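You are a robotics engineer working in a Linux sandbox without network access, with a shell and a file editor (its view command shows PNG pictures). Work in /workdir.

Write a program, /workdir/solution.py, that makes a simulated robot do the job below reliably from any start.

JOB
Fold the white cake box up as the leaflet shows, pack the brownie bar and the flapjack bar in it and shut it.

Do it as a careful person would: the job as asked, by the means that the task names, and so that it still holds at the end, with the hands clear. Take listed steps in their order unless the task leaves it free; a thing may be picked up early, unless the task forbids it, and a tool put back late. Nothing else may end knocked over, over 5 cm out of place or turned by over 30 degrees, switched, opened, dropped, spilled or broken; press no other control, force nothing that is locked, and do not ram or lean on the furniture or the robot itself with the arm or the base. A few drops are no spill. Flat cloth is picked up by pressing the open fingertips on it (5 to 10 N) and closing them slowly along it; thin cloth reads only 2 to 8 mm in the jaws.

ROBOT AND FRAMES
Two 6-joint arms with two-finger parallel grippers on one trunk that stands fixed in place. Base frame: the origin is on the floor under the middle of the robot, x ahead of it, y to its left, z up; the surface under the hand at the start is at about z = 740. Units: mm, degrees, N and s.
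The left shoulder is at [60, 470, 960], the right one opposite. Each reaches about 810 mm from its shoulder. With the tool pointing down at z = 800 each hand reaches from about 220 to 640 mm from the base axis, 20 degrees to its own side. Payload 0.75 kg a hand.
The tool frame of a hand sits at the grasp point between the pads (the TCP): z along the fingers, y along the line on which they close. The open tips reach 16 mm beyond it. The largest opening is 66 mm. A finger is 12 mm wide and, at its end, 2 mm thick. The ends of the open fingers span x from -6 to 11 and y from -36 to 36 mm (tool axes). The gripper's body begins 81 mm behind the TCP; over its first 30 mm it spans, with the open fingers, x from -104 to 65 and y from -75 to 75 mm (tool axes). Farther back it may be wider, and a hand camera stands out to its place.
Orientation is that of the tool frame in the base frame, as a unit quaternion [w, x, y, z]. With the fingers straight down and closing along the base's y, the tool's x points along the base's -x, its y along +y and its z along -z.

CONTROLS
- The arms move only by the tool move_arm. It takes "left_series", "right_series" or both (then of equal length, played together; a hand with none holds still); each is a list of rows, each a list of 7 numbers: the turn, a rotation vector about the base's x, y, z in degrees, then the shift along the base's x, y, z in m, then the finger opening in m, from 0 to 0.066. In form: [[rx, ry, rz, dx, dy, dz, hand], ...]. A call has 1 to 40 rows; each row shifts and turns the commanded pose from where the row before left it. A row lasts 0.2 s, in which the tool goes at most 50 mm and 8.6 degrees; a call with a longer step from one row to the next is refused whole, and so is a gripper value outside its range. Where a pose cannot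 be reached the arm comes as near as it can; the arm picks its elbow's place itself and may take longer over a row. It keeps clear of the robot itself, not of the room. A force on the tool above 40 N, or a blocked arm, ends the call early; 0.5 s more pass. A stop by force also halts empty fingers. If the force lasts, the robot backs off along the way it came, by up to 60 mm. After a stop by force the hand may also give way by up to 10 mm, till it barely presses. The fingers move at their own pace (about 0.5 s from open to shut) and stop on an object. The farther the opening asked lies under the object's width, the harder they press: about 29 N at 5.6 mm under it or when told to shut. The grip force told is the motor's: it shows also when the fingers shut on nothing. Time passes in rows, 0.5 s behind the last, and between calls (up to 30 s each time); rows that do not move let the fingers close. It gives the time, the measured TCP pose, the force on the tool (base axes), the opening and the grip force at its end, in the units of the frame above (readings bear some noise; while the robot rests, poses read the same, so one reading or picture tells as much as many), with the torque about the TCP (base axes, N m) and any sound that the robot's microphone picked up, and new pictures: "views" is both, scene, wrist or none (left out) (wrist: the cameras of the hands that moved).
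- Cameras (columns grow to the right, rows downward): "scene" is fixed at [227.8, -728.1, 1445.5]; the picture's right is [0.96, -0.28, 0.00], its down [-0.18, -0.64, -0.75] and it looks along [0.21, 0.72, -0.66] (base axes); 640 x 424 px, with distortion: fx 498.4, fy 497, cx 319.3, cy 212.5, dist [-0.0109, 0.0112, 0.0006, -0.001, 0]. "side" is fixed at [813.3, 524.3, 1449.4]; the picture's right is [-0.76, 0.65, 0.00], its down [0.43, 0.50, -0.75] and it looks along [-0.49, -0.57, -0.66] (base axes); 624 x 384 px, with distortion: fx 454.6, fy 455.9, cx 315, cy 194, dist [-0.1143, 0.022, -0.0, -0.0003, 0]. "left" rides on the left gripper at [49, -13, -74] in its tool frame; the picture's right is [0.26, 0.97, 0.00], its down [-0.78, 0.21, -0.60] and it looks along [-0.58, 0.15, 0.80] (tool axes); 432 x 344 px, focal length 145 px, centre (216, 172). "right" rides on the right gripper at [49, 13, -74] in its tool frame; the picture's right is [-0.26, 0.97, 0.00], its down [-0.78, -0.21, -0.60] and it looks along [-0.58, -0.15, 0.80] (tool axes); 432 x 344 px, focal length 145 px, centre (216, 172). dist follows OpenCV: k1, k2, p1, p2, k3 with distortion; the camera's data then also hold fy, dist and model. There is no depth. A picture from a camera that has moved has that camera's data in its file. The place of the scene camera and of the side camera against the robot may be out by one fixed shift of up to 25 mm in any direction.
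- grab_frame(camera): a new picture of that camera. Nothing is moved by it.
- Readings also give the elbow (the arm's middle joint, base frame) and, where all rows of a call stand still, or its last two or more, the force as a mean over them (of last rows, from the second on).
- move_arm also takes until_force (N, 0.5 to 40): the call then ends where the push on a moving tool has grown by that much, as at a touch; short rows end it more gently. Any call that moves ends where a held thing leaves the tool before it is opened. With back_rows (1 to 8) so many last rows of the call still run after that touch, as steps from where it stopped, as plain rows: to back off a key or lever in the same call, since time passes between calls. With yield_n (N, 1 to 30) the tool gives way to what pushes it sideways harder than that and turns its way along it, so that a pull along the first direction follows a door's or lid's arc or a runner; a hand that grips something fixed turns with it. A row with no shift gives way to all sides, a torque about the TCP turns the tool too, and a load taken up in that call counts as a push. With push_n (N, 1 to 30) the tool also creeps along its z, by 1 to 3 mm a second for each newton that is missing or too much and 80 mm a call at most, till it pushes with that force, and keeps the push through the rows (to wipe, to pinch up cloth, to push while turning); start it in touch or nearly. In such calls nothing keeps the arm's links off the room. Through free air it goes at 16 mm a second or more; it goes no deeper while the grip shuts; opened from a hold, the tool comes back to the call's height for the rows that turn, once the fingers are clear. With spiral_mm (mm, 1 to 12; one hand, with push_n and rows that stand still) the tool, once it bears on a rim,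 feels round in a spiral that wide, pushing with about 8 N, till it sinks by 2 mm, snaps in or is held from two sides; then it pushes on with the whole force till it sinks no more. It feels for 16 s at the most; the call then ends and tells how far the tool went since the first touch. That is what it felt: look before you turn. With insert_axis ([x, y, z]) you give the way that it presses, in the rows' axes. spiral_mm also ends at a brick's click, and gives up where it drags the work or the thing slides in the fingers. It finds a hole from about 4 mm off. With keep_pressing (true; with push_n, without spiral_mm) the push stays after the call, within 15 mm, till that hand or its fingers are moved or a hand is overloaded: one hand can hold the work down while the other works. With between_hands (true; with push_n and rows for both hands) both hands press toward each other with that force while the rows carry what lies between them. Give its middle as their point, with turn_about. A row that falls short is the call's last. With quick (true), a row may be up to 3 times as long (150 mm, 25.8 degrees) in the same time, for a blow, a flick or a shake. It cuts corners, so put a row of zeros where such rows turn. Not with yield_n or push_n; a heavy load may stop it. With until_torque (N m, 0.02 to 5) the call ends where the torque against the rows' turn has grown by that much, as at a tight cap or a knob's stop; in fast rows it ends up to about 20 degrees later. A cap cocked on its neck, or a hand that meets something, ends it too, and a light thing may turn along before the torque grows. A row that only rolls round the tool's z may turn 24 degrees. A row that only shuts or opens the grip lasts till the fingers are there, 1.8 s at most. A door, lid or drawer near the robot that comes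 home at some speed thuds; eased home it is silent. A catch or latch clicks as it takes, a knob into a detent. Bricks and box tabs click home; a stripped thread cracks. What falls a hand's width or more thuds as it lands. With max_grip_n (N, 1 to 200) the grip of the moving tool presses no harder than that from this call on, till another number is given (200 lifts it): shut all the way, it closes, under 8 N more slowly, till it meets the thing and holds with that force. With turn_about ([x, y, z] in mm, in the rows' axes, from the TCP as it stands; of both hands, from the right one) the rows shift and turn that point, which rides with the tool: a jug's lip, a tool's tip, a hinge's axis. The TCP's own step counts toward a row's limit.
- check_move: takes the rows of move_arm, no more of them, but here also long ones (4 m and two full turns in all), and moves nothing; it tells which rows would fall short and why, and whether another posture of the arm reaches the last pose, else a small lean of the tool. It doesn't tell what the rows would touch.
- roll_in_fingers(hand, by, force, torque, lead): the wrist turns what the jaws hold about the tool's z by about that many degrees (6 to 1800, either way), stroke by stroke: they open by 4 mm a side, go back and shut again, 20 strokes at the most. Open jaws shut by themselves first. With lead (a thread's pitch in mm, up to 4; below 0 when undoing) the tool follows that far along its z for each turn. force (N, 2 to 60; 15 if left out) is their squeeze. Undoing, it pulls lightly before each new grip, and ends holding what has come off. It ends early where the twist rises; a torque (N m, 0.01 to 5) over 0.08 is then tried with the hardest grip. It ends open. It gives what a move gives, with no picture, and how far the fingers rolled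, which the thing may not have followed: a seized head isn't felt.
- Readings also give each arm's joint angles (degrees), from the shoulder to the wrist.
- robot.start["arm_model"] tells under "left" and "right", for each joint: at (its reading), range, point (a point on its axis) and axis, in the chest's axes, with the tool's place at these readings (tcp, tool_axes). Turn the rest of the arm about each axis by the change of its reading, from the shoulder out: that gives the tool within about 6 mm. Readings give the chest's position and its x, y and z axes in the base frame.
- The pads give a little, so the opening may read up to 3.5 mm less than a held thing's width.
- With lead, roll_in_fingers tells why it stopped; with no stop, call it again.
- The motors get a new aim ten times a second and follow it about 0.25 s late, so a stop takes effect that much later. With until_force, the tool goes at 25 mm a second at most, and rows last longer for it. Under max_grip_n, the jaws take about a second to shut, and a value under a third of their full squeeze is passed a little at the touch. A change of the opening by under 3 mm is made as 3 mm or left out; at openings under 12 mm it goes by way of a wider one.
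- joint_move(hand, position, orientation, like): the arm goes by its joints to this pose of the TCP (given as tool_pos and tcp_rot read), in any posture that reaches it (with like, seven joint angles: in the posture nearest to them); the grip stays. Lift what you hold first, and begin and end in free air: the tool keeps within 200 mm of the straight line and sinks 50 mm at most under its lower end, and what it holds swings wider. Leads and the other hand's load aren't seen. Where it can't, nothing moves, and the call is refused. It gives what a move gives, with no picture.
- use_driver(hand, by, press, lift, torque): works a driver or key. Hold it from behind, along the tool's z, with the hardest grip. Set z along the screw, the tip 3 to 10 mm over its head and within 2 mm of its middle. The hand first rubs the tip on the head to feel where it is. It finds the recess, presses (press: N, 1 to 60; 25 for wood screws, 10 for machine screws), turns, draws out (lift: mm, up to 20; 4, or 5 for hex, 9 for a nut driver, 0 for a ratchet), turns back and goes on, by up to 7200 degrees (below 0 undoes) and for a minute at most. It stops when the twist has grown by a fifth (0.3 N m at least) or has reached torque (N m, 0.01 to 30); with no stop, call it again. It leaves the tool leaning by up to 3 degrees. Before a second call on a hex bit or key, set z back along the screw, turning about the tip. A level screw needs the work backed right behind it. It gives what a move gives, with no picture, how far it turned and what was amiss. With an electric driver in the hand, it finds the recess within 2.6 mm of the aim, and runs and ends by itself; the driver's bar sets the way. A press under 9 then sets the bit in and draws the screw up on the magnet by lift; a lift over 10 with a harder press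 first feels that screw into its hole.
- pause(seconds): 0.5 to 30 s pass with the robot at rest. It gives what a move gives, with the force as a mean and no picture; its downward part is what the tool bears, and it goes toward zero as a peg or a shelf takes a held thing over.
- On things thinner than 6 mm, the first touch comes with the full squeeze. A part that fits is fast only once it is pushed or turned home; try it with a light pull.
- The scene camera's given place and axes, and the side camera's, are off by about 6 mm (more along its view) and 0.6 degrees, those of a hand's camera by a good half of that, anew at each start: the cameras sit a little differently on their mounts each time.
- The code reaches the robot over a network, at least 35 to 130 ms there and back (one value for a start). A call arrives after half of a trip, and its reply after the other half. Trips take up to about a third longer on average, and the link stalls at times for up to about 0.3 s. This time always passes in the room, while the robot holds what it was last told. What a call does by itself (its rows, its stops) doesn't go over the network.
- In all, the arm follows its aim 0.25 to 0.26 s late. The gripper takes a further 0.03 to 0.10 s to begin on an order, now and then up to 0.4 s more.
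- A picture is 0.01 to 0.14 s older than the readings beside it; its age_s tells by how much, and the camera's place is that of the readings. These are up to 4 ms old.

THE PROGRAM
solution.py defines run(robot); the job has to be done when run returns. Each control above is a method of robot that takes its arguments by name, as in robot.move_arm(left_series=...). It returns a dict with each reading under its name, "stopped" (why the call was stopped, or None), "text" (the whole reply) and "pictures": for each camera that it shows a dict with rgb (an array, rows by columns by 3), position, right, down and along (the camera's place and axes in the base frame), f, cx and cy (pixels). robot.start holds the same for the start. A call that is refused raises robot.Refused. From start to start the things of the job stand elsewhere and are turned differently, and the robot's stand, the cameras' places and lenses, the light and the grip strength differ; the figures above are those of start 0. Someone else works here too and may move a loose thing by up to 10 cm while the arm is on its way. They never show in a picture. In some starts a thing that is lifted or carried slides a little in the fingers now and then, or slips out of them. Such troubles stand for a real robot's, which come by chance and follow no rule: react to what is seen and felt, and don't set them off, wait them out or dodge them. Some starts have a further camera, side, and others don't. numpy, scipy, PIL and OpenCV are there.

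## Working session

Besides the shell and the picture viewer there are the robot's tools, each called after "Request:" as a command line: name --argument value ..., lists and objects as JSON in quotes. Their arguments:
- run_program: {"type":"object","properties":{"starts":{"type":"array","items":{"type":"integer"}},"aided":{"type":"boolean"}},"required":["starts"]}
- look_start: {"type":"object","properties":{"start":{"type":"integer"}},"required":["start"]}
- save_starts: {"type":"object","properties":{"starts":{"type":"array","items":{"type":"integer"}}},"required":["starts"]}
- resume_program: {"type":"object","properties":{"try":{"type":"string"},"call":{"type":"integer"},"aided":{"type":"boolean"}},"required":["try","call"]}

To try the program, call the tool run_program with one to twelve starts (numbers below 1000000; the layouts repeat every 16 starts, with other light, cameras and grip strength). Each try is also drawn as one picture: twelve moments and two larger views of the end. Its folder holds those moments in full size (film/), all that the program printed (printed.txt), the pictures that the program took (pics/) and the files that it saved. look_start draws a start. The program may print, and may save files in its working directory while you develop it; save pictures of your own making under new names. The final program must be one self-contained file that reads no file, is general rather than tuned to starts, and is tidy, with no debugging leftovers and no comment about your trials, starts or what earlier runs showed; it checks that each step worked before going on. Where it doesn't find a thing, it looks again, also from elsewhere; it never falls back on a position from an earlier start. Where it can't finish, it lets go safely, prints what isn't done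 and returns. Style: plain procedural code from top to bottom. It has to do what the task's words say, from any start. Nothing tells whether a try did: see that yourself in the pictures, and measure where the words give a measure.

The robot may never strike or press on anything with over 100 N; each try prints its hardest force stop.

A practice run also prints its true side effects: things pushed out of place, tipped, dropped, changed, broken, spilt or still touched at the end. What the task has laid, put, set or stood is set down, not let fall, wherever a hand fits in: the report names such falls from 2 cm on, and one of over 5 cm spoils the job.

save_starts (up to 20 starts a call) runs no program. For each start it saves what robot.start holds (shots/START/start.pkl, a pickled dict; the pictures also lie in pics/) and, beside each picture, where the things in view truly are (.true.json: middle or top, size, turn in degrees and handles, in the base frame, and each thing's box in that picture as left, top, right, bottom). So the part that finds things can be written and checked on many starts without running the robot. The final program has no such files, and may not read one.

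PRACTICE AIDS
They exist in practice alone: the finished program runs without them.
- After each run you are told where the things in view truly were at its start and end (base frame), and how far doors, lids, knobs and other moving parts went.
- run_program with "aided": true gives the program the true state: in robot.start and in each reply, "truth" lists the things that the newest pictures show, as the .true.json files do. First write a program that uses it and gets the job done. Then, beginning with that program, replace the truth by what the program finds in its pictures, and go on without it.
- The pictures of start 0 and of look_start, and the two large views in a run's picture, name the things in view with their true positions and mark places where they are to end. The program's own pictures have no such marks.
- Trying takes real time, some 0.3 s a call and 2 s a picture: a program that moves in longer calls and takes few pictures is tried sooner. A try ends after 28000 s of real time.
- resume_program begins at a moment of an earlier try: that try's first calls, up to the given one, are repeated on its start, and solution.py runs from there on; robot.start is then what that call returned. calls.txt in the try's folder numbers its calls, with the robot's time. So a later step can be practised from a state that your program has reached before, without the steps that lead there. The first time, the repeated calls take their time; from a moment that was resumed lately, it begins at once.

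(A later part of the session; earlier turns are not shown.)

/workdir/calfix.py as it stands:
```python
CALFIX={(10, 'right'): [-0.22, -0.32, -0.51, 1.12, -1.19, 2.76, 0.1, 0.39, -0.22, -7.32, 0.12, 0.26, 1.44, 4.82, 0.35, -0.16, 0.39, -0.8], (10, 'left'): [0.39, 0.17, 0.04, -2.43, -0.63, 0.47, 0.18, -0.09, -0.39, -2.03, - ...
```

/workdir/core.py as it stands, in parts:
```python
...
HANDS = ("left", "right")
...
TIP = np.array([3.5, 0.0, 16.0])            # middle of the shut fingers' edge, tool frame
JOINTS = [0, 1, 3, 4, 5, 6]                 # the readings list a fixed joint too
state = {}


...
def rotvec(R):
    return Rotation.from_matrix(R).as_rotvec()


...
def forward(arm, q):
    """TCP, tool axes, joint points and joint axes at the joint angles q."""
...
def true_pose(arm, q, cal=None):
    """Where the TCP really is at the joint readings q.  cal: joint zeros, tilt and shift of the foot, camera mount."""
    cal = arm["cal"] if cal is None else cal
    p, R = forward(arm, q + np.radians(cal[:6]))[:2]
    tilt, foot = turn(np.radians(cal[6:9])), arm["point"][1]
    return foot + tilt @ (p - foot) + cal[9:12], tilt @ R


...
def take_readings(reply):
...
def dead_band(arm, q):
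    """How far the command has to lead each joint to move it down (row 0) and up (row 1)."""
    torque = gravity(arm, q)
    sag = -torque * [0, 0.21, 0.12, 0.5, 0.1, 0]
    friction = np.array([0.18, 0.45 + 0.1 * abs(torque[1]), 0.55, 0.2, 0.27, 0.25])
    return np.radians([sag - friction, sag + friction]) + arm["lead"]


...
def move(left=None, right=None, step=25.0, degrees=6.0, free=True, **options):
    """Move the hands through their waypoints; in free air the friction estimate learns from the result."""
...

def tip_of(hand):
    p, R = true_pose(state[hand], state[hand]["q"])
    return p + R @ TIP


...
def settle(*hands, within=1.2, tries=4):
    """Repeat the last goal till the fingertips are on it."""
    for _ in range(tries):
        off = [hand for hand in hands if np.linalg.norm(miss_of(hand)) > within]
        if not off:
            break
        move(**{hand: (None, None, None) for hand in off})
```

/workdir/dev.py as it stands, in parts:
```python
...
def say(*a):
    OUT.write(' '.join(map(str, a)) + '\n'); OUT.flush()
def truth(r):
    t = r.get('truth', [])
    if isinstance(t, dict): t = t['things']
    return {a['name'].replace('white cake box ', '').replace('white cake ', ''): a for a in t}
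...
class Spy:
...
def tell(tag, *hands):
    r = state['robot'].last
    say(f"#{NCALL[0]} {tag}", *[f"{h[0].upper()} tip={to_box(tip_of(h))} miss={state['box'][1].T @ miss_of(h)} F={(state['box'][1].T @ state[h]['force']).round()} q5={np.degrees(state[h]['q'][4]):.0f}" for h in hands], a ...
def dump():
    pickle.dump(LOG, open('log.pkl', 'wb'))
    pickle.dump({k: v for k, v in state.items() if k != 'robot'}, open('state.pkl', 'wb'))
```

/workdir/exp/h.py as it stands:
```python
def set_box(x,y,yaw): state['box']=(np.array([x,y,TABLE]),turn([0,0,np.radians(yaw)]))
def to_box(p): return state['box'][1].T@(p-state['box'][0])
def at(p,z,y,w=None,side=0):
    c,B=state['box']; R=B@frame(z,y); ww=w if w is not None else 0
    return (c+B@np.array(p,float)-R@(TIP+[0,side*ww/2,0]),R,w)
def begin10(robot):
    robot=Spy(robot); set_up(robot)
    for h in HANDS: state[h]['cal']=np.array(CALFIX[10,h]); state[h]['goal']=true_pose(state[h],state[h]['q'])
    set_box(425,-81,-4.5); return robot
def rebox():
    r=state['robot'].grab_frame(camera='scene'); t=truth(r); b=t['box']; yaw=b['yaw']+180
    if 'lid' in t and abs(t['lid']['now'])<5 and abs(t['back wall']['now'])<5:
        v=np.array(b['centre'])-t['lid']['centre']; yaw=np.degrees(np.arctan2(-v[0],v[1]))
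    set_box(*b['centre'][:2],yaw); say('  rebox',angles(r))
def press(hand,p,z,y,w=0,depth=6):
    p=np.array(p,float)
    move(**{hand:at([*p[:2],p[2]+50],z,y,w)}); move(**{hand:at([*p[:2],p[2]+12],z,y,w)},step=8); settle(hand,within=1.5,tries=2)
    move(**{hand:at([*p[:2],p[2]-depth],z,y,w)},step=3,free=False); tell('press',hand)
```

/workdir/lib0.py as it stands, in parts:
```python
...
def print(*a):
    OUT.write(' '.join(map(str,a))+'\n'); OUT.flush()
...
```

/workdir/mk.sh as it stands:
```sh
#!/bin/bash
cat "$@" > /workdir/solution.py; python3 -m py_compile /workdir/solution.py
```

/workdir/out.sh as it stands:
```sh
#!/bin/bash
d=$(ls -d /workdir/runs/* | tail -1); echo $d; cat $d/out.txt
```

Request:
run_program --starts '[10]' --aided true

```text
start 10: the program ran to its end; ended at 52 s after 38 calls; force stops 2, the hardest at 44 N; side effects: none; picture: runs/009_start10/film.png
truly, at the start (base frame, mm): white cake box middle [425.0, -81.0, 741.0], turned 176.0 degrees; brownie bar middle [322.0, 174.0, 749.0], turned -9.0 degrees; white cake box inside top [425.0, -83.0, 743.0], turned 176.0 degrees; flapjack bar middle [457.0, 212.0, 749.0], turned -56.0 degrees; white cake box right side middle [317.0, -73.0, 741.0], turned to -0.0 degrees (shut 90.0, open 0.0); white cake box right back ear middle [309.0, -185.0, 741.0], turned to 0.0 degrees (shut 90.0, open 0.0); white cake box inner wall middle [439.0, 91.0, 741.0], turned to -0.0 degrees (shut 90.0, open 0.0); white cake box back wall middle [417.0, -194.0, 741.0], turned to -0.0 degrees (shut 90.0, open 0.0); white cake box right front ear middle [326.0, 39.0, 741.0], turned to -0.0 degrees (shut 90.0, open 0.0); white cake box wall top middle [436.0, 61.0, 741.0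], turned to -0.0 degrees (shut 90.0, open 0.0); white cake box front wall middle [434.0, 32.0, 741.0], turned to -0.0 degrees (shut 90.0, open 0.0); white cake box right lid wing middle [311.0, -298.0, 741.0], turned to 0.0 degrees (shut 90.0, open 0.0); white cake box left side middle [533.0, -90.0, 741.0], turned to -0.0 degrees (shut 90.0, open 0.0); white cake box lid middle [408.0, -302.0, 741.0], turned to 0.0 degrees (shut 90.0, open 0.0); white cake box left back ear middle [524.0, -202.0, 741.0], turned to 0.0 degrees (shut 90.0, open 0.0); white cake box left front ear middle [542.0, 23.0, 741.0], turned to -0.0 degrees (shut 90.0, open 0.0)
truly, at the end (base frame, mm): white cake box middle [441.0, -74.0, 742.0], turned 176.0 degrees; brownie bar middle [322.0, 174.0, 749.0], turned -9.0 degrees; white cake box inside top [441.0, -76.0, 743.0], turned 176.0 degrees; flapjack bar middle [457.0, 212.0, 749.0], turned -56.0 degrees; white cake box lid flap middle [416.0, -398.0, 742.0], turned to 0.0 degrees (shut 90.0, open 0.0); white cake box right lid wing middle [327.0, -291.0, 742.0], turned to 0.1 degrees (shut 90.0, open 0.0); white cake box inner wall middle [454.0, 98.0, 742.0], turned to 0.0 degrees (shut 90.0, open 0.0); white cake box lid middle [424.0, -295.0, 741.0], turned to -0.0 degrees (shut 90.0, open 0.0); white cake box wall top middle [451.0, 69.0, 742.0], turned to 0.4 degrees (shut 90.0, open 0.0); white cake box right front ear middle [341.0, 46.0, 742.0], turned to 0.0 degrees (shut 90.0, open 0.0); white cake box front wall middle [449.0, 39.0, 742.0], turned to -0.0 degrees (shut 90.0, open 0.0); white cake box left lid wing middle [521.0, -305.0, 742.0], turned to 0.1 degrees (shut 90.0, open 0.0); white cake box right back ear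 middle [325.0, -178.0, 742.0], turned to 0.0 degrees (shut 90.0, open 0.0); white cake box back wall middle [432.0, -187.0, 741.0], turned to 0.0 degrees (shut 90.0, open 0.0); white cake box left front ear middle [557.0, 30.0, 742.0], turned to 0.0 degrees (shut 90.0, open 0.0); white cake box right side middle [333.0, -66.0, 742.0], turned to 0.0 degrees (shut 90.0, open 0.0)
truly, parts that move: white cake box right side turns from 90 (shut) to 0 (open) degrees: -0 at the start, -0 to -0 on the way, 0 at the end; white cake box right back ear turns from 90 (shut) to 0 (open) degrees: 0 at the start, 0 to 0 on the way, 0 at the end; white cake box inner wall turns from 90 (shut) to 0 (open) degrees: -0 at the start, -0 to -0 on the way, 0 at the end; white cake box back wall turns from 90 (shut) to 0 (open) degrees: -0 at the start, -0 to -0 on the way, 0 at the end; white cake box right front ear turns from 90 (shut) to 0 (open) degrees: -0 at the start, -0 to -0 on the way, 0 at the end; white cake box wall top turns from 90 (shut) to 0 (open) degrees: -0 at the start, -0 to 0.4 on the way, 0.4 at the end; white cake box front wall turns from 90 (shut) to 0 (open) degrees: -0 at the start, -0 to -0 on the way, -0 at the end; white cake box right lid wing turns from 90 (shut) to 0 (open) degrees: 0 at the start, 0 to 0.1 on the way, 0.1 at the end
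```

```bash
cd /workdir; cat > st.py <<'E'
from core import *; import pickle
np.set_printoptions(precision=2, suppress=True, linewidth=200)
D=pickle.load(open('runs/009_start10/D.pkl','rb')); S=pickle.load(open('runs/009_start10/state.pkl','rb'))
for k,(h,q,aim,band,F,T) in enumerate(D):
    p,R,pts,ax=forward(S[h],q); tip=p+R@TIP; Jt=np.cross(ax,tip-pts)/1000
    if k%8==0: print(h,'Jz',Jt[:,2],'Jx',Jt[:,0],'Jy',Jt[:,1],'f',np.degrees(band[1]-band[0])/2)
    if k%8 in(0,2,4,7): print('   dev',np.degrees(aim-q-band.mean(0)),'F',F,'T',T,'tip',tip)
E
python3 st.py
```

```text
right Jz [ 0.   -0.56 -0.3   0.02 -0.07  0.  ] Jx [-0.42 -0.15 -0.27 -0.06 -0.17 -0.  ] Jy [ 0.37 -0.16 -0.28  0.09 -0.11  0.  ] f [0.2  1.17 0.48 0.22 0.36 0.3 ]
   dev [ 0.16  1.33  0.06  0.12 -0.28 -0.08] F [-10.8 -11.2   7.7] T [-0.18, 0.14, 0.08] tip [430.18 -52.81 741.26]
   dev [-0.19  2.    0.81  0.32 -0.29 -0.77] F [-1.3 -1.2 14.2] T [-0.19, 0.34, 0.08] tip [431.27 -52.2  740.7 ]
   dev [ 0.18  2.72  0.63 -0.05 -0.35 -0.05] F [-10.3 -11.2  21.1] T [0.06, 0.31, 0.05] tip [432.16 -51.21 740.62]
   dev [-0.17  3.69  0.39 -0.28 -0.17  0.11] F [-12.1 -12.4  26.4] T [-0.14, 0.46, 0.16] tip [434.3  -48.27 740.71]
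right Jz [ 0.   -0.39 -0.2  -0.04  0.04 -0.  ] Jx [-0.18 -0.16 -0.35 -0.09  0.01  0.  ] Jy [ 0.35 -0.14 -0.29 -0.01 -0.21  0.  ] f [0.13 0.99 0.34 0.22 0.05 0.22]
   dev [ 0.1   1.81 -0.48 -0.98 -0.35  1.26] F [-9.7 -7.3 13.7] T [-0.24, 0.09, -0.14] tip [ 414.39 -286.02  747.  ]
   dev [ 0.09  2.51 -0.35 -0.91 -0.65  1.43] F [-14.   -9.6  23.8] T [-0.29, 0.14, -0.16] tip [ 417.81 -284.46  746.75]
   dev [ 0.19  3.37 -0.28 -0.98 -0.69  1.79] F [-17.2 -12.   31.3] T [-0.1, 0.24, -0.04] tip [ 421.2  -282.83  746.99]
   dev [-0. -0.  0. -0.  0. -0.] F [-0.6  1.9  2.1] T [-0.02, 0.02, 0.02] tip [ 424.8  -281.27  747.17]
left Jz [-0.   -0.54 -0.27  0.1   0.03  0.  ] Jx [-0.41 -0.17 -0.29 -0.02 -0.21  0.  ] Jy [-0.38  0.12  0.19 -0.15  0.04 -0.  ] f [0.18 1.23 0.44 0.28 0.36 0.32]
   dev [ 0.1   1.07  0.21  0.16 -0.81  0.05] F [-13.4  10.6   8.1] T [0.09, 0.19, -0.19] tip [442.    64.68 750.93]
   dev [-0.2   1.72  0.79 -0.68 -0.85  0.15] F [ 4.4 -3.1 12.2] T [0.06, 0.32, -0.28] tip [442.87  63.95 750.28]
   dev [-0.21  2.53  0.48 -0.48 -0.97 -0.39] F [-8.   7.4 18.3] T [0.07, 0.4, -0.29] tip [443.34  63.63 750.25]
   dev [-0.16  3.33  0.59 -0.76 -1.2   0.08] F [-11.4   9.4  25.7] T [0.05, 0.33, -0.34] tip [446.15  61.37 749.9 ]
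```

```bash
cd /workdir; python3 - <<'E'
s=open('core.py').read()
s=s.replace('''def tip_of(hand):''','''def bear(hand, force):
    """Let the fingertips, where they now touch, push with this force."""
    arm = state[hand]
    p, R, points, axes = forward(arm, arm["q"])
    lead = np.cross(axes, p + R @ TIP - points) @ force / 1000 / STIFFNESS
    band = dead_band(arm, arm["q"])
    aim = arm["q"] + lead + band.mean(0) + np.clip(lead / 0.003, -1, 1) * (band[1] - band[0]) / 2
    (p0, R0), (p1, R1) = forward(arm, arm["aim"])[:2], forward(arm, aim)[:2]
    row = [*(np.degrees(rotvec(R1 @ R0.T)) / 4).tolist(), *((p1 - p0) / 4000).tolist(), arm["opening"] / 1000]
    take_readings(state["robot"].move_arm(**{hand + "_series": [row] * 4}))
    arm["aim"], arm["goal"] = aim, true_pose(arm, arm["q"])


def tip_of(hand):''')
s=s.replace('state = {}\n','STIFFNESS = np.array([200.0, 260, 230, 70, 150, 70])    # N m per radian at each joint\nstate = {}\n',1)
open('core.py','w').write(s)
s=open('exp/h.py').read()
s=s[:s.index('def press')]+'''def press(hand,p,z,y,w=0,force=18):
    p=np.array(p,float)
    move(**{hand:at([*p[:2],p[2]+50],z,y,w)}); move(**{hand:at([*p[:2],p[2]+10],z,y,w)},step=8); settle(hand,within=1.5,tries=2)
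    move(**{hand:at([*p[:2],p[2]-2],z,y,w)},step=3,free=False); tell('touch',hand)
    bear(hand,[0,0,-force]); tell('press',hand)
'''
open('exp/h.py','w').write(s)
E
cat > exp/e9.py <<'E'
def run(robot):
    robot=begin10(robot)
    try:
        press('left',[45,45,5],[0.3,-0.6,-1],[-1,0,0],force=20)
        rebox(); Y=-10
        z,y=[0.3,0.1,-1],[1,0,0.3]
        P=lambda x,h: at([x,Y,h],z,y,66,-1)
        move(right=P(-150,50)); move(right=P(-142,12),step=8); settle('right',tries=2); tell('set',*HANDS)
        move(right=P(-142,2),step=3,free=False); tell('down','right')
        move(right=P(-128,2),step=2,free=False,views='both'); tell('in',*HANDS)
        for a in (5,10,17,25,35,50,65,80):
            a=np.radians(a); r=46
            move(right=P(-81.5-r*np.cos(a),2+r*np.sin(a)*(1-0.15*np.sin(a))),step=2,free=False,views='both'); tell(f'a',*HANDS)
        for x,h in ((-82,40),(-62,35),(-50,22),(-45,12)):
            move(right=P(x,h),step=3,free=False,views='both'); tell(f'fold',*HANDS)
            move(right=[P(-82,40),P(-140,40)],step=5,free=False,views='both'); tell(f'free',*HANDS)
            r=robot.pause(seconds=10); rebox()
            move(right=[P(-140,25),P(-110,30),P(-82,40)],step=5,free=False)
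    finally: dump()
E
./mk.sh core.py dev.py calfix.py exp/h.py exp/e9.py
```

```text
(no output)
```

Request:
run_program --starts '[10]' --aided true

```text
start 10: the program ran to its end; ended at 123 s after 41 calls; force stops 0; side effects: cake box is still touched; picture: runs/010_start10/film.png
truly, at the start (base frame, mm): white cake box middle [425.0, -81.0, 741.0], turned 176.0 degrees; brownie bar middle [322.0, 174.0, 749.0], turned -9.0 degrees; white cake box inside top [425.0, -83.0, 743.0], turned 176.0 degrees; flapjack bar middle [457.0, 212.0, 749.0], turned -56.0 degrees; white cake box right side middle [317.0, -73.0, 741.0], turned to -0.0 degrees (shut 90.0, open 0.0); white cake box right back ear middle [309.0, -185.0, 741.0], turned to 0.0 degrees (shut 90.0, open 0.0); white cake box inner wall middle [439.0, 91.0, 741.0], turned to -0.0 degrees (shut 90.0, open 0.0); white cake box back wall middle [417.0, -194.0, 741.0], turned to -0.0 degrees (shut 90.0, open 0.0); white cake box right front ear middle [326.0, 39.0, 741.0], turned to -0.0 degrees (shut 90.0, open 0.0); white cake box wall top middle [436.0, 61.0, 741.0], turned to -0.0 degrees (shut 90.0, open 0.0); white cake box front wall middle [434.0, 32.0, 741.0], turned to -0.0 degrees (shut 90.0, open 0.0); white cake box right lid wing middle [311.0, -298.0, 741.0], turned to 0.0 degrees (shut 90.0, open 0.0); white cake box left side middle [533.0, -90.0, 741.0], turned to -0.0 degrees (shut 90.0, open 0.0); white cake box lid middle [408.0, -302.0, 741.0], turned to 0.0 degrees (shut 90.0, open 0.0); white cake box left back ear middle [524.0, -202.0, 741.0], turned to 0.0 degrees (shut 90.0, open 0.0); white cake box left front ear middle [542.0, 23.0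, 741.0], turned to -0.0 degrees (shut 90.0, open 0.0)
truly, at the end (base frame, mm): white cake box middle [425.0, -80.0, 741.0], turned 176.0 degrees; brownie bar middle [322.0, 174.0, 749.0], turned -9.0 degrees; white cake box inside top [425.0, -82.0, 743.0], turned 176.0 degrees; flapjack bar middle [457.0, 212.0, 749.0], turned -56.0 degrees; white cake box front wall middle [432.0, 33.0, 742.0], turned to 0.0 degrees (shut 90.0, open 0.0); white cake box right side middle [317.0, -73.0, 742.0], turned to 0.1 degrees (shut 90.0, open 0.0); white cake box left side middle [533.0, -87.0, 742.0], turned to 0.0 degrees (shut 90.0, open 0.0); white cake box left front ear middle [540.0, 25.0, 742.0], turned to 0.0 degrees (shut 90.0, open 0.0); white cake box wall top middle [434.0, 63.0, 742.0], turned to -0.0 degrees (shut 90.0, open 0.0); white cake box right back ear middle [310.0, -185.0, 742.0], turned to 0.0 degrees (shut 90.0, open 0.0); white cake box inner wall middle [436.0, 92.0, 742.0], turned to -0.0 degrees (shut 90.0, open 0.0); white cake box back wall middle [417.0, -193.0, 741.0], turned to 0.0 degrees (shut 90.0, open 0.0); white cake box right front ear middle [324.0, 39.0, 742.0], turned to 0.0 degrees (shut 90.0, open 0.0); white cake box left back ear middle [525.0, -199.0, 742.0], turned to 0.0 degrees (shut 90.0, open 0.0); white cake box lid middle [410.0, -301.0, 742.0], turned to -0.0 degrees (shut 90.0, open 0.0); white cake box right lid wing middle [313.0, -298.0, 742.0], turned to 0.0 degrees (shut 90.0, open 0.0)
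truly, parts that move: white cake box right side turns from 90 (shut) to 0 (open) degrees: -0 at the start, -0 to 7.4 on the way, 0.1 at the end; white cake box right back ear turns from 90 (shut) to 0 (open) degrees: 0 at the start, 0 to 0 on the way, 0 at the end; white cake box inner wall turns from 90 (shut) to 0 (open) degrees: -0 at the start, -0 to -0 on the way, -0 at the end; white cake box back wall turns from 90 (shut) to 0 (open) degrees: -0 at the start, -0 to -0 on the way, 0 at the end; white cake box right front ear turns from 90 (shut) to 0 (open) degrees: -0 at the start, -0 to -0 on the way, 0 at the end; white cake box wall top turns from 90 (shut) to 0 (open) degrees: -0 at the start, -0 to -0 on the way, -0 at the end; white cake box front wall turns from 90 (shut) to 0 (open) degrees: -0 at the start, -0 to -0 on the way, 0 at the end; white cake box right lid wing turns from 90 (shut) to 0 (open) degrees: 0 at the start, 0 to 0 on the way, 0 at the end
```

```bash
cd /workdir; ./out.sh | sed 's/L tip.*R tip/R tip/'
```

```text
/workdir/runs/010_start10
#5 touch L tip=[45.6 41.6  6.6] miss=[ 0.6 -3.4  3.6] F=[-14.  13.   7.] q5=30 
#6 press L tip=[45.5 42.1  5.8] miss=[0. 0. 0.] F=[ 22. -20.  18.] q5=29 
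  rebox box [426.0, -82.0, 741.0] 175.0 0 
#11 set R tip=[-110.6  -10.    21. ] miss=[-0.2  0.  -0.5] F=[ 1. -2. -8.] q5=35 
#12 down R tip=[-109.5   -8.7   13.6] miss=[0.9 1.3 2.1] F=[-4. -8.  7.] q5=34 
#13 in R tip=[-103.7   -7.2   13.2] miss=[-7.3  2.8  1.7] F=[-12. -12.   8.] q5=34 box [425.0, -81.0, 741.0] 175.0 0 
#14 a R tip=[-103.6   -6.8   13.6] miss=[-7.9  3.2 -1.8] F=[-6. -0. -8.] q5=35 box [425.0, -81.0, 741.0] 176.0 0 
#15 a R tip=[-103.7   -6.9   15.2] miss=[-8.5  3.1 -4.1] F=[ -5.   1. -10.] q5=35 box [425.0, -81.0, 741.0] 176.0 0 RS=2
#16 a R tip=[-102.9   -7.7   19.5] miss=[-9.   2.3 -4.8] F=[ -6.  -1. -11.] q5=36 box [425.0, -81.0, 741.0] 176.0 0 RS=7
#17 a R tip=[-93.4 -10.1  28. ] miss=[-1.8 -0.1 -1.7] F=[-0. -1. -8.] q5=37 box [426.0, -81.0, 741.0] 176.0 0 
#18 a R tip=[-89.6  -9.9  34.9] miss=[-2.1  0.1 -0.7] F=[-2. -1. -9.] q5=37 box [426.0, -81.0, 741.0] 176.0 0 
#19 a R tip=[-80.9 -10.2  42.1] miss=[-1.5 -0.2 -0.6] F=[-1. -1. -8.] q5=39 box [426.0, -81.0, 741.0] 176.0 0 
#20 a R tip=[-69.5  -9.3  47.6] miss=[-0.2  0.7  0. ] F=[ -7. -12.   3.] q5=39 box [426.0, -81.0, 741.0] 176.0 0 
#21 a R tip=[-58.5  -9.1  50.9] miss=[-0.6  0.9  0.8] F=[ -7. -11.   2.] q5=40 box [426.0, -81.0, 741.0] 176.0 0 
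#22 fold R tip=[-50.5  -9.2  49.4] miss=[-0.1  0.8 -0.1] F=[ -7. -10.   2.] q5=40 box [426.0, -81.0, 741.0] 176.0 0 
#23 free R tip=[-107.5  -10.3   49. ] miss=[ 0.9 -0.3 -0.5] F=[ 7. 12. -7.] q5=39 box [426.0, -81.0, 741.0] 176.0 0 
  rebox box [425.0, -81.0, 741.0] 176.0 0 
#27 fold R tip=[-31.  -10.   44.7] miss=[-0.6 -0.   0.2] F=[ -9. -12.   3.] q5=40 box [425.0, -81.0, 741.0] 176.0 0 
#28 free R tip=[-108.2  -10.2   49.4] miss=[ 0.2 -0.2 -0.1] F=[ 7. 13. -7.] q5=38 box [425.0, -81.0, 741.0] 176.0 0 
  rebox box [425.0, -80.0, 741.0] 176.0 0 
#32 fold R tip=[-19.7  -9.3  32.7] miss=[-1.3  0.7  1.3] F=[ -8. -11.   4.] q5=40 box [425.0, -80.0, 741.0] 176.0 0 
#33 free R tip=[-108.6  -10.4   50.2] miss=[-0.2 -0.4  0.7] F=[ 6. 11. -6.] q5=39 box [425.0, -80.0, 741.0] 176.0 0 
  rebox box [425.0, -80.0, 741.0] 176.0 0 
#37 fold R tip=[-14.1  -9.8  22.6] miss=[-0.7  0.2  1.1] F=[ -9. -11.   4.] q5=39 box [425.0, -80.0, 741.0] 176.0 0 
#38 free R tip=[-109.   -10.6   49.7] miss=[-0.6 -0.6  0.2] F=[ 7. 13. -6.] q5=39 box [425.0, -80.0, 741.0] 176.0 0 
  rebox box [425.0, -80.0, 741.0] 176.0 0 
```

```bash
cd /workdir; cat > exp/e10.py <<'E'
def run(robot):
    robot=begin10(robot)
    try:
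        press('left',[45,45,5],[0.3,-0.6,-1],[-1,0,0],force=24)
        Y=-10
        for tilt,over,sp,w,sd in ((0.3,7,5,66,-1),(0.3,14,4,66,-1),(0.08,12,4,66,-1),(0.6,12,4,66,-1),(0.8,12,4,66,-1),(0.6,12,4,0,0)):
            rebox(); say('VARIANT',tilt,over,sp,w)
            z,y=[tilt,0.,-1],[1,0,tilt]
            P=lambda x,h: at([x,Y,h],z,y,w,sd)
            move(right=P(-150,50)); move(right=P(-142,12),step=8); settle('right',tries=2)
            move(right=P(-142,0),step=3,free=False); tell('down','right')
            move(right=P(-135+over,1),step=2,free=False,views='both'); tell('in','right')
            r=53.5-over
            for aa in ((5,10,15),(20,25,30,35)):
                r_=move(right=[P(-81.5-r*np.cos(a),3+53.5*np.sin(a)) for a in np.radians(aa)],step=sp,free=False,views='both'); tell(f'a','right')
            if truth(r_).get('right side',{'now':99})['now']>15: break
            move(right=[P(-130,50)],step=8)
    finally: dump()
E
./mk.sh core.py dev.py calfix.py exp/h.py exp/e10.py
```

```text
(no output)
```

Request:
run_program --starts '[10]' --aided true

```text
start 10: the program ran to its end; ended at 55 s after 33 calls; force stops 0; side effects: cake box is still touched; cake box right side is still touched; picture: runs/011_start10/film.png
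truly, at the start (base frame, mm): white cake box middle [425.0, -81.0, 741.0], turned 176.0 degrees; brownie bar middle [322.0, 174.0, 749.0], turned -9.0 degrees; white cake box inside top [425.0, -83.0, 743.0], turned 176.0 degrees; flapjack bar middle [457.0, 212.0, 749.0], turned -56.0 degrees; white cake box right side middle [317.0, -73.0, 741.0], turned to -0.0 degrees (shut 90.0, open 0.0); white cake box right back ear middle [309.0, -185.0, 741.0], turned to 0.0 degrees (shut 90.0, open 0.0); white cake box inner wall middle [439.0, 91.0, 741.0], turned to -0.0 degrees (shut 90.0, open 0.0); white cake box back wall middle [417.0, -194.0, 741.0], turned to -0.0 degrees (shut 90.0, open 0.0); white cake box right front ear middle [326.0, 39.0, 741.0], turned to -0.0 degrees (shut 90.0, open 0.0); white cake box wall top middle [436.0, 61.0, 741.0], turned to -0.0 degrees (shut 90.0, open 0.0); white cake box front wall middle [434.0, 32.0, 741.0], turned to -0.0 degrees (shut 90.0, open 0.0); white cake box right lid wing middle [311.0, -298.0, 741.0], turned to 0.0 degrees (shut 90.0, open 0.0); white cake box left side middle [533.0, -90.0, 741.0], turned to -0.0 degrees (shut 90.0, open 0.0); white cake box lid middle [408.0, -302.0, 741.0], turned to 0.0 degrees (shut 90.0, open 0.0); white cake box left back ear middle [524.0, -202.0, 741.0], turned to 0.0 degrees (shut 90.0, open 0.0); white cake box left front ear middle [542.0, 23.0, 741.0], turned to -0.0 degrees (shut 90.0, open 0.0)
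truly, at the end (base frame, mm): white cake box middle [426.0, -80.0, 741.0], turned 177.0 degrees; brownie bar middle [322.0, 174.0, 749.0], turned -9.0 degrees; white cake box inside top [425.0, -81.0, 743.0], turned 177.0 degrees; flapjack bar middle [457.0, 212.0, 749.0], turned -56.0 degrees; white cake box right side middle [321.0, -74.0, 755.0], turned to 31.6 degrees (shut 90.0, open 0.0); white cake box front wall middle [432.0, 34.0, 742.0], turned to 0.0 degrees (shut 90.0, open 0.0); white cake box left side middle [534.0, -86.0, 742.0], turned to 0.0 degrees (shut 90.0, open 0.0); white cake box left front ear middle [540.0, 27.0, 742.0], turned to 0.0 degrees (shut 90.0, open 0.0); white cake box wall top middle [434.0, 63.0, 742.0], turned to -0.0 degrees (shut 90.0, open 0.0); white cake box right back ear middle [315.0, -186.0, 755.0], turned to 0.0 degrees (shut 90.0, open 0.0); white cake box inner wall middle [435.0, 93.0, 742.0], turned to -0.0 degrees (shut 90.0, open 0.0); white cake box right front ear middle [328.0, 39.0, 755.0], turned to 0.0 degrees (shut 90.0, open 0.0); white cake box back wall middle [419.0, -193.0, 741.0], turned to 0.0 degrees (shut 90.0, open 0.0); white cake box left back ear middle [527.0, -198.0, 742.0], turned to 0.0 degrees (shut 90.0, open 0.0); white cake box right lid wing middle [315.0, -298.0, 742.0], turned to 0.0 degrees (shut 90.0, open 0.0); white cake box lid middle [413.0, -301.0, 742.0], turned to -0.0 degrees (shut 90.0, open 0.0)
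truly, parts that move: white cake box right side turns from 90 (shut) to 0 (open) degrees: -0 at the start, -0 to 31.6 on the way, 31.6 at the end; white cake box right back ear turns from 90 (shut) to 0 (open) degrees: 0 at the start, 0 to 0 on the way, 0 at the end; white cake box inner wall turns from 90 (shut) to 0 (open) degrees: -0 at the start, -0 to -0 on the way, -0 at the end; white cake box back wall turns from 90 (shut) to 0 (open) degrees: -0 at the start, -0 to -0 on the way, 0 at the end; white cake box right front ear turns from 90 (shut) to 0 (open) degrees: -0 at the start, -0 to -0 on the way, 0 at the end; white cake box wall top turns from 90 (shut) to 0 (open) degrees: -0 at the start, -0 to -0 on the way, -0 at the end; white cake box front wall turns from 90 (shut) to 0 (open) degrees: -0 at the start, -0 to -0 on the way, 0 at the end; white cake box right lid wing turns from 90 (shut) to 0 (open) degrees: 0 at the start, 0 to 0 on the way, 0 at the end
```

```bash
cd /workdir; ./out.sh | sed 's/L tip.*R tip/R tip/'
```

```text
/workdir/runs/011_start10
#5 touch L tip=[46.7 43.7  6.5] miss=[ 1.7 -1.3  3.5] F=[-13.  13.   8.] q5=30 
#6 press L tip=[46.4 44.6  5.7] miss=[0. 0. 0.] F=[ 11. -13.  22.] q5=29 
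  rebox box [425.0, -81.0, 741.0] 176.0 0 
VARIANT 0.3 7 5 66
#12 down R tip=[-109.    -8.5   12.9] miss=[1.4 1.5 3.4] F=[ -6. -11.   9.] q5=42 
#13 in R tip=[-103.5   -6.2   12.7] miss=[-7.1  3.8  2.3] F=[-11. -14.   9.] q5=42 box [424.0, -80.0, 741.0] 176.0 0 
#14 a R tip=[-95.7  -8.5  25.4] miss=[-0.9  1.5 -1. ] F=[ 0.  1. -9.] q5=44 box [424.0, -80.0, 741.0] 176.0 0 
#15 a R tip=[-88.   -9.4  41.9] miss=[-0.1  0.6 -1.3] F=[-1. -1. -9.] q5=46 box [424.0, -80.0, 741.0] 176.0 0 
  rebox box [424.0, -80.0, 741.0] 176.0 0 
VARIANT 0.3 14 4 66
#22 down R tip=[-109.9  -10.1   13. ] miss=[ 0.5 -0.1  3.6] F=[-3. -8. 11.] q5=42 
#23 in R tip=[-102.4   -5.9   12.6] miss=[-13.    4.1   2.1] F=[-20. -19.  14.] q5=43 box [424.0, -80.0, 741.0] 176.0 0 
#24 a R tip=[-101.3   -7.2   20.6] miss=[-13.2   2.8  -5.7] F=[-11.  -2. -10.] q5=45 box [425.0, -80.0, 741.0] 176.0 0 RS=9
#25 a R tip=[-81.4  -9.6  44.4] miss=[0.8 0.4 1.2] F=[-1. -1. -9.] q5=47 box [425.0, -80.0, 741.0] 176.0 0 RS=2
  rebox box [425.0, -80.0, 741.0] 176.0 0 RS=2
VARIANT 0.08 12 4 66
#30 down R tip=[-108.9   -9.6    5.3] miss=[0.2 0.4 2.7] F=[ -6. -10.  10.] q5=48 
#31 in R tip=[-101.2   -7.7    5. ] miss=[-11.1   2.3   1.4] F=[-17. -16.   9.] q5=49 box [425.0, -79.0, 741.0] 176.0 0 RS=2
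#32 a R tip=[-100.1   -8.1   14.1] miss=[-11.4   1.9  -5.4] F=[ -7.   2. -10.] q5=51 box [425.0, -79.0, 741.0] 176.0 0 RS=13
#33 a R tip=[-93.6  -9.1  30.4] miss=[-11.    0.9  -5.9] F=[ -8.   0. -10.] q5=53 box [426.0, -80.0, 741.0] 177.0 0 RS=32
```

```bash
cd /workdir; cat >> dev.py <<'E'
def check(name):
    pickle.dump((NCALL[0], {k: v for k, v in state.items() if k != 'robot'}), open(f'cp_{name}.pkl', 'wb')); say('CHECKPOINT', name, NCALL[0])
def resume(robot, path):
    robot = Spy(robot); d = pickle.load(open('/workdir/runs/' + path, 'rb'))
    if isinstance(d, tuple): NCALL[0], d = d
    state.update(d); state['robot'] = robot; robot.last = robot.start
    return robot
E
cat > exp/e11.py <<'E'
def run(robot):
    robot=resume(robot,'011_start10/state.pkl'); NCALL[0]=33
    try:
        Y=-10; z,y=[0.08,0.,-1],[1,0,0.08]
        P=lambda x,h: at([x,Y,h],z,y,66,-1)
        move(right=[P(-112,33),P(-100,36)],step=4,free=False,views='both'); tell('a','right')
        for x,h in ((-84,36),(-66,32),(-52,22),(-46,12)):
            move(right=P(x,h),step=3,free=False,views='both'); tell(f'fold','right')
            move(right=[P(-82,36),P(-125,36)] if x>-80 else P(-135,36),step=5,free=False,views='both'); tell(f'free','right')
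            r=robot.pause(seconds=10); rebox()
            move(right=[P(-125,25),P(-100,30),P(-84,36)],step=5,free=False)
        move(right=P(-125,36),step=5,free=False)
        for i in range(3): robot.pause(seconds=30); rebox()
    finally: dump()
E
./mk.sh core.py dev.py calfix.py exp/h.py exp/e11.py
```

```text
(no output)
```

Request:
resume_program --try "011_start10" --call 33 --aided true

```text
start 10: the program ran to its end; ended at 233 s after 28 calls; force stops 1, the hardest at 40 N; side effects: cake box is still touched; picture: runs/012_start10/film.png
truly, at the start (base frame, mm): white cake box middle [425.0, -81.0, 741.0], turned 176.0 degrees; brownie bar middle [322.0, 174.0, 749.0], turned -9.0 degrees; white cake box inside top [425.0, -83.0, 743.0], turned 176.0 degrees; flapjack bar middle [457.0, 212.0, 749.0], turned -56.0 degrees; white cake box right side middle [317.0, -73.0, 741.0], turned to -0.0 degrees (shut 90.0, open 0.0); white cake box right back ear middle [309.0, -185.0, 741.0], turned to 0.0 degrees (shut 90.0, open 0.0); white cake box inner wall middle [439.0, 91.0, 741.0], turned to -0.0 degrees (shut 90.0, open 0.0); white cake box back wall middle [417.0, -194.0, 741.0], turned to -0.0 degrees (shut 90.0, open 0.0); white cake box right front ear middle [326.0, 39.0, 741.0], turned to -0.0 degrees (shut 90.0, open 0.0); white cake box wall top middle [436.0, 61.0, 741.0], turned to -0.0 degrees (shut 90.0, open 0.0); white cake box front wall middle [434.0, 32.0, 741.0], turned to -0.0 degrees (shut 90.0, open 0.0); white cake box right lid wing middle [311.0, -298.0, 741.0], turned to 0.0 degrees (shut 90.0, open 0.0); white cake box left side middle [533.0, -90.0, 741.0], turned to -0.0 degrees (shut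 90.0, open 0.0); white cake box lid middle [408.0, -302.0, 741.0], turned to 0.0 degrees (shut 90.0, open 0.0); white cake box left back ear middle [524.0, -202.0, 741.0], turned to 0.0 degrees (shut 90.0, open 0.0); white cake box left front ear middle [542.0, 23.0, 741.0], turned to -0.0 degrees (shut 90.0, open 0.0)
truly, at the end (base frame, mm): white cake box middle [436.0, -78.0, 742.0], turned 177.0 degrees; brownie bar middle [322.0, 174.0, 749.0], turned -9.0 degrees; white cake box inside top [436.0, -80.0, 743.0], turned 177.0 degrees; flapjack bar middle [457.0, 212.0, 749.0], turned -56.0 degrees; white cake box right side middle [349.0, -74.0, 768.0], turned to 77.7 degrees (shut 90.0, open 0.0); white cake box front wall middle [443.0, 35.0, 742.0], turned to 0.0 degrees (shut 90.0, open 0.0); white cake box left side middle [544.0, -84.0, 742.0], turned to 0.1 degrees (shut 90.0, open 0.0); white cake box left front ear middle [550.0, 28.0, 742.0], turned to 0.0 degrees (shut 90.0, open 0.0); white cake box wall top middle [444.0, 65.0, 742.0], turned to -0.0 degrees (shut 90.0, open 0.0); white cake box right back ear middle [340.0, -186.0, 767.0], turned to -5.7 degrees (shut 90.0, open 0.0); white cake box inner wall middle [446.0, 94.0, 742.0], turned to -0.0 degrees (shut 90.0, open 0.0); white cake box right front ear middle [353.0, 39.0, 767.0], turned to -5.7 degrees (shut 90.0, open 0.0); white cake box back wall middle [430.0, -192.0, 741.0], turned to -0.0 degrees (shut 90.0, open 0.0); white cake box left back ear middle [538.0, -197.0, 742.0], turned to 0.1 degrees (shut 90.0, open 0.0); white cake box right lid wing middle [327.0, -297.0, 742.0], turned to 0.0 degrees (shut 90.0, open 0.0); white cake box lid middle [424.0, -299.0, 741.0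], turned to 0.0 degrees (shut 90.0, open 0.0)
truly, parts that move: white cake box right side turns from 90 (shut) to 0 (open) degrees: -0 at the start, -0 to 143.1 on the way, 77.7 at the end; white cake box right back ear turns from 90 (shut) to 0 (open) degrees: 0 at the start, -19.9 to 0 on the way, -5.7 at the end; white cake box inner wall turns from 90 (shut) to 0 (open) degrees: -0 at the start, -0 to -0 on the way, -0 at the end; white cake box back wall turns from 90 (shut) to 0 (open) degrees: -0 at the start, -0 to 0.1 on the way, -0 at the end; white cake box right front ear turns from 90 (shut) to 0 (open) degrees: -0 at the start, -19.9 to -0 on the way, -5.7 at the end; white cake box wall top turns from 90 (shut) to 0 (open) degrees: -0 at the start, -0 to -0 on the way, -0 at the end; white cake box front wall turns from 90 (shut) to 0 (open) degrees: -0 at the start, -0 to 0.1 on the way, 0 at the end; white cake box right lid wing turns from 90 (shut) to 0 (open) degrees: 0 at the start, 0 to 0 on the way, 0 at the end
```

```bash
cd /workdir; ./out.sh
```

```text
/workdir/runs/012_start10
#34 a R tip=[-87.6  -6.8  36. ] miss=[-20.5   3.2  -2.6] F=[-24. -20.   9.] q5=55 box [427.0, -78.0, 741.0] 177.0 0 RS=39
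#35 fold R tip=[-59.   -5.5  39.3] miss=[-7.9  4.5  0.6] F=[-13. -11.   4.] q5=56 box [428.0, -78.0, 741.0] 177.0 0 RS=74
#36 free R tip=[-103.4   -9.2   38.6] miss=[-1.3  0.8  0. ] F=[ 9. 14. -6.] q5=52 box [428.0, -78.0, 741.0] 177.0 0 RS=36
  rebox box [428.0, -78.0, 741.0] 177.0 0 RS=36
#40 fold R tip=[-39.2  -5.8  36. ] miss=[-6.1  4.2  1.4] F=[-15. -15.   6.] q5=58 box [428.0, -78.0, 741.0] 177.0 0 RS=110
#41 free R tip=[-93.3 -10.   38.8] miss=[-1.2  0.   0.2] F=[10. 15. -6.] q5=53 box [428.0, -78.0, 741.0] 177.0 0 RS=55
  rebox box [428.0, -78.0, 741.0] 177.0 0 RS=55
#45 fold R tip=[-28.   -7.3  26.7] miss=[-8.9  2.7  2.1] F=[-19. -18.   9.] q5=58 box [428.0, -77.0, 741.0] 177.0 0 RS=137 RFE=-5 RBE=-5
#46 free R tip=[-92.1  -9.9  38. ] miss=[ 0.   0.1 -0.7] F=[10. 15. -6.] q5=53 box [428.0, -77.0, 741.0] 177.0 0 RS=71 RFE=-1 RBE=-1
  rebox box [428.0, -77.0, 741.0] 177.0 0 RS=71 RFE=-1 RBE=-1
  STOP 50 stopped in row 16 (right hand): the force on the tool passed its limit at 40 N (the readings are from after the stop); the commanded pose is now the m
#50 fold R tip=[-27.  -6.  23.] miss=[0. 0. 0.] F=[-1.  1.  6.] q5=59 box [428.0, -77.0, 741.0] 177.0 0 RS=143 RFE=-20 RBE=-20
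#51 free R tip=[-92.2 -11.1  34.5] miss=[-0.1 -1.1 -4.2] F=[ 8. 14. -5.] q5=53 box [430.0, -78.0, 742.0] 178.0 0 RS=78 RFE=-6 RBE=-6
  rebox box [430.0, -78.0, 742.0] 178.0 0 RS=78 RFE=-6 RBE=-6
  rebox box [436.0, -78.0, 742.0] 177.0 0 RS=78 RFE=-6 RBE=-6
  rebox box [436.0, -78.0, 742.0] 177.0 0 RS=78 RFE=-6 RBE=-6
  rebox box [436.0, -78.0, 742.0] 177.0 0 RS=78 RFE=-6 RBE=-6
```

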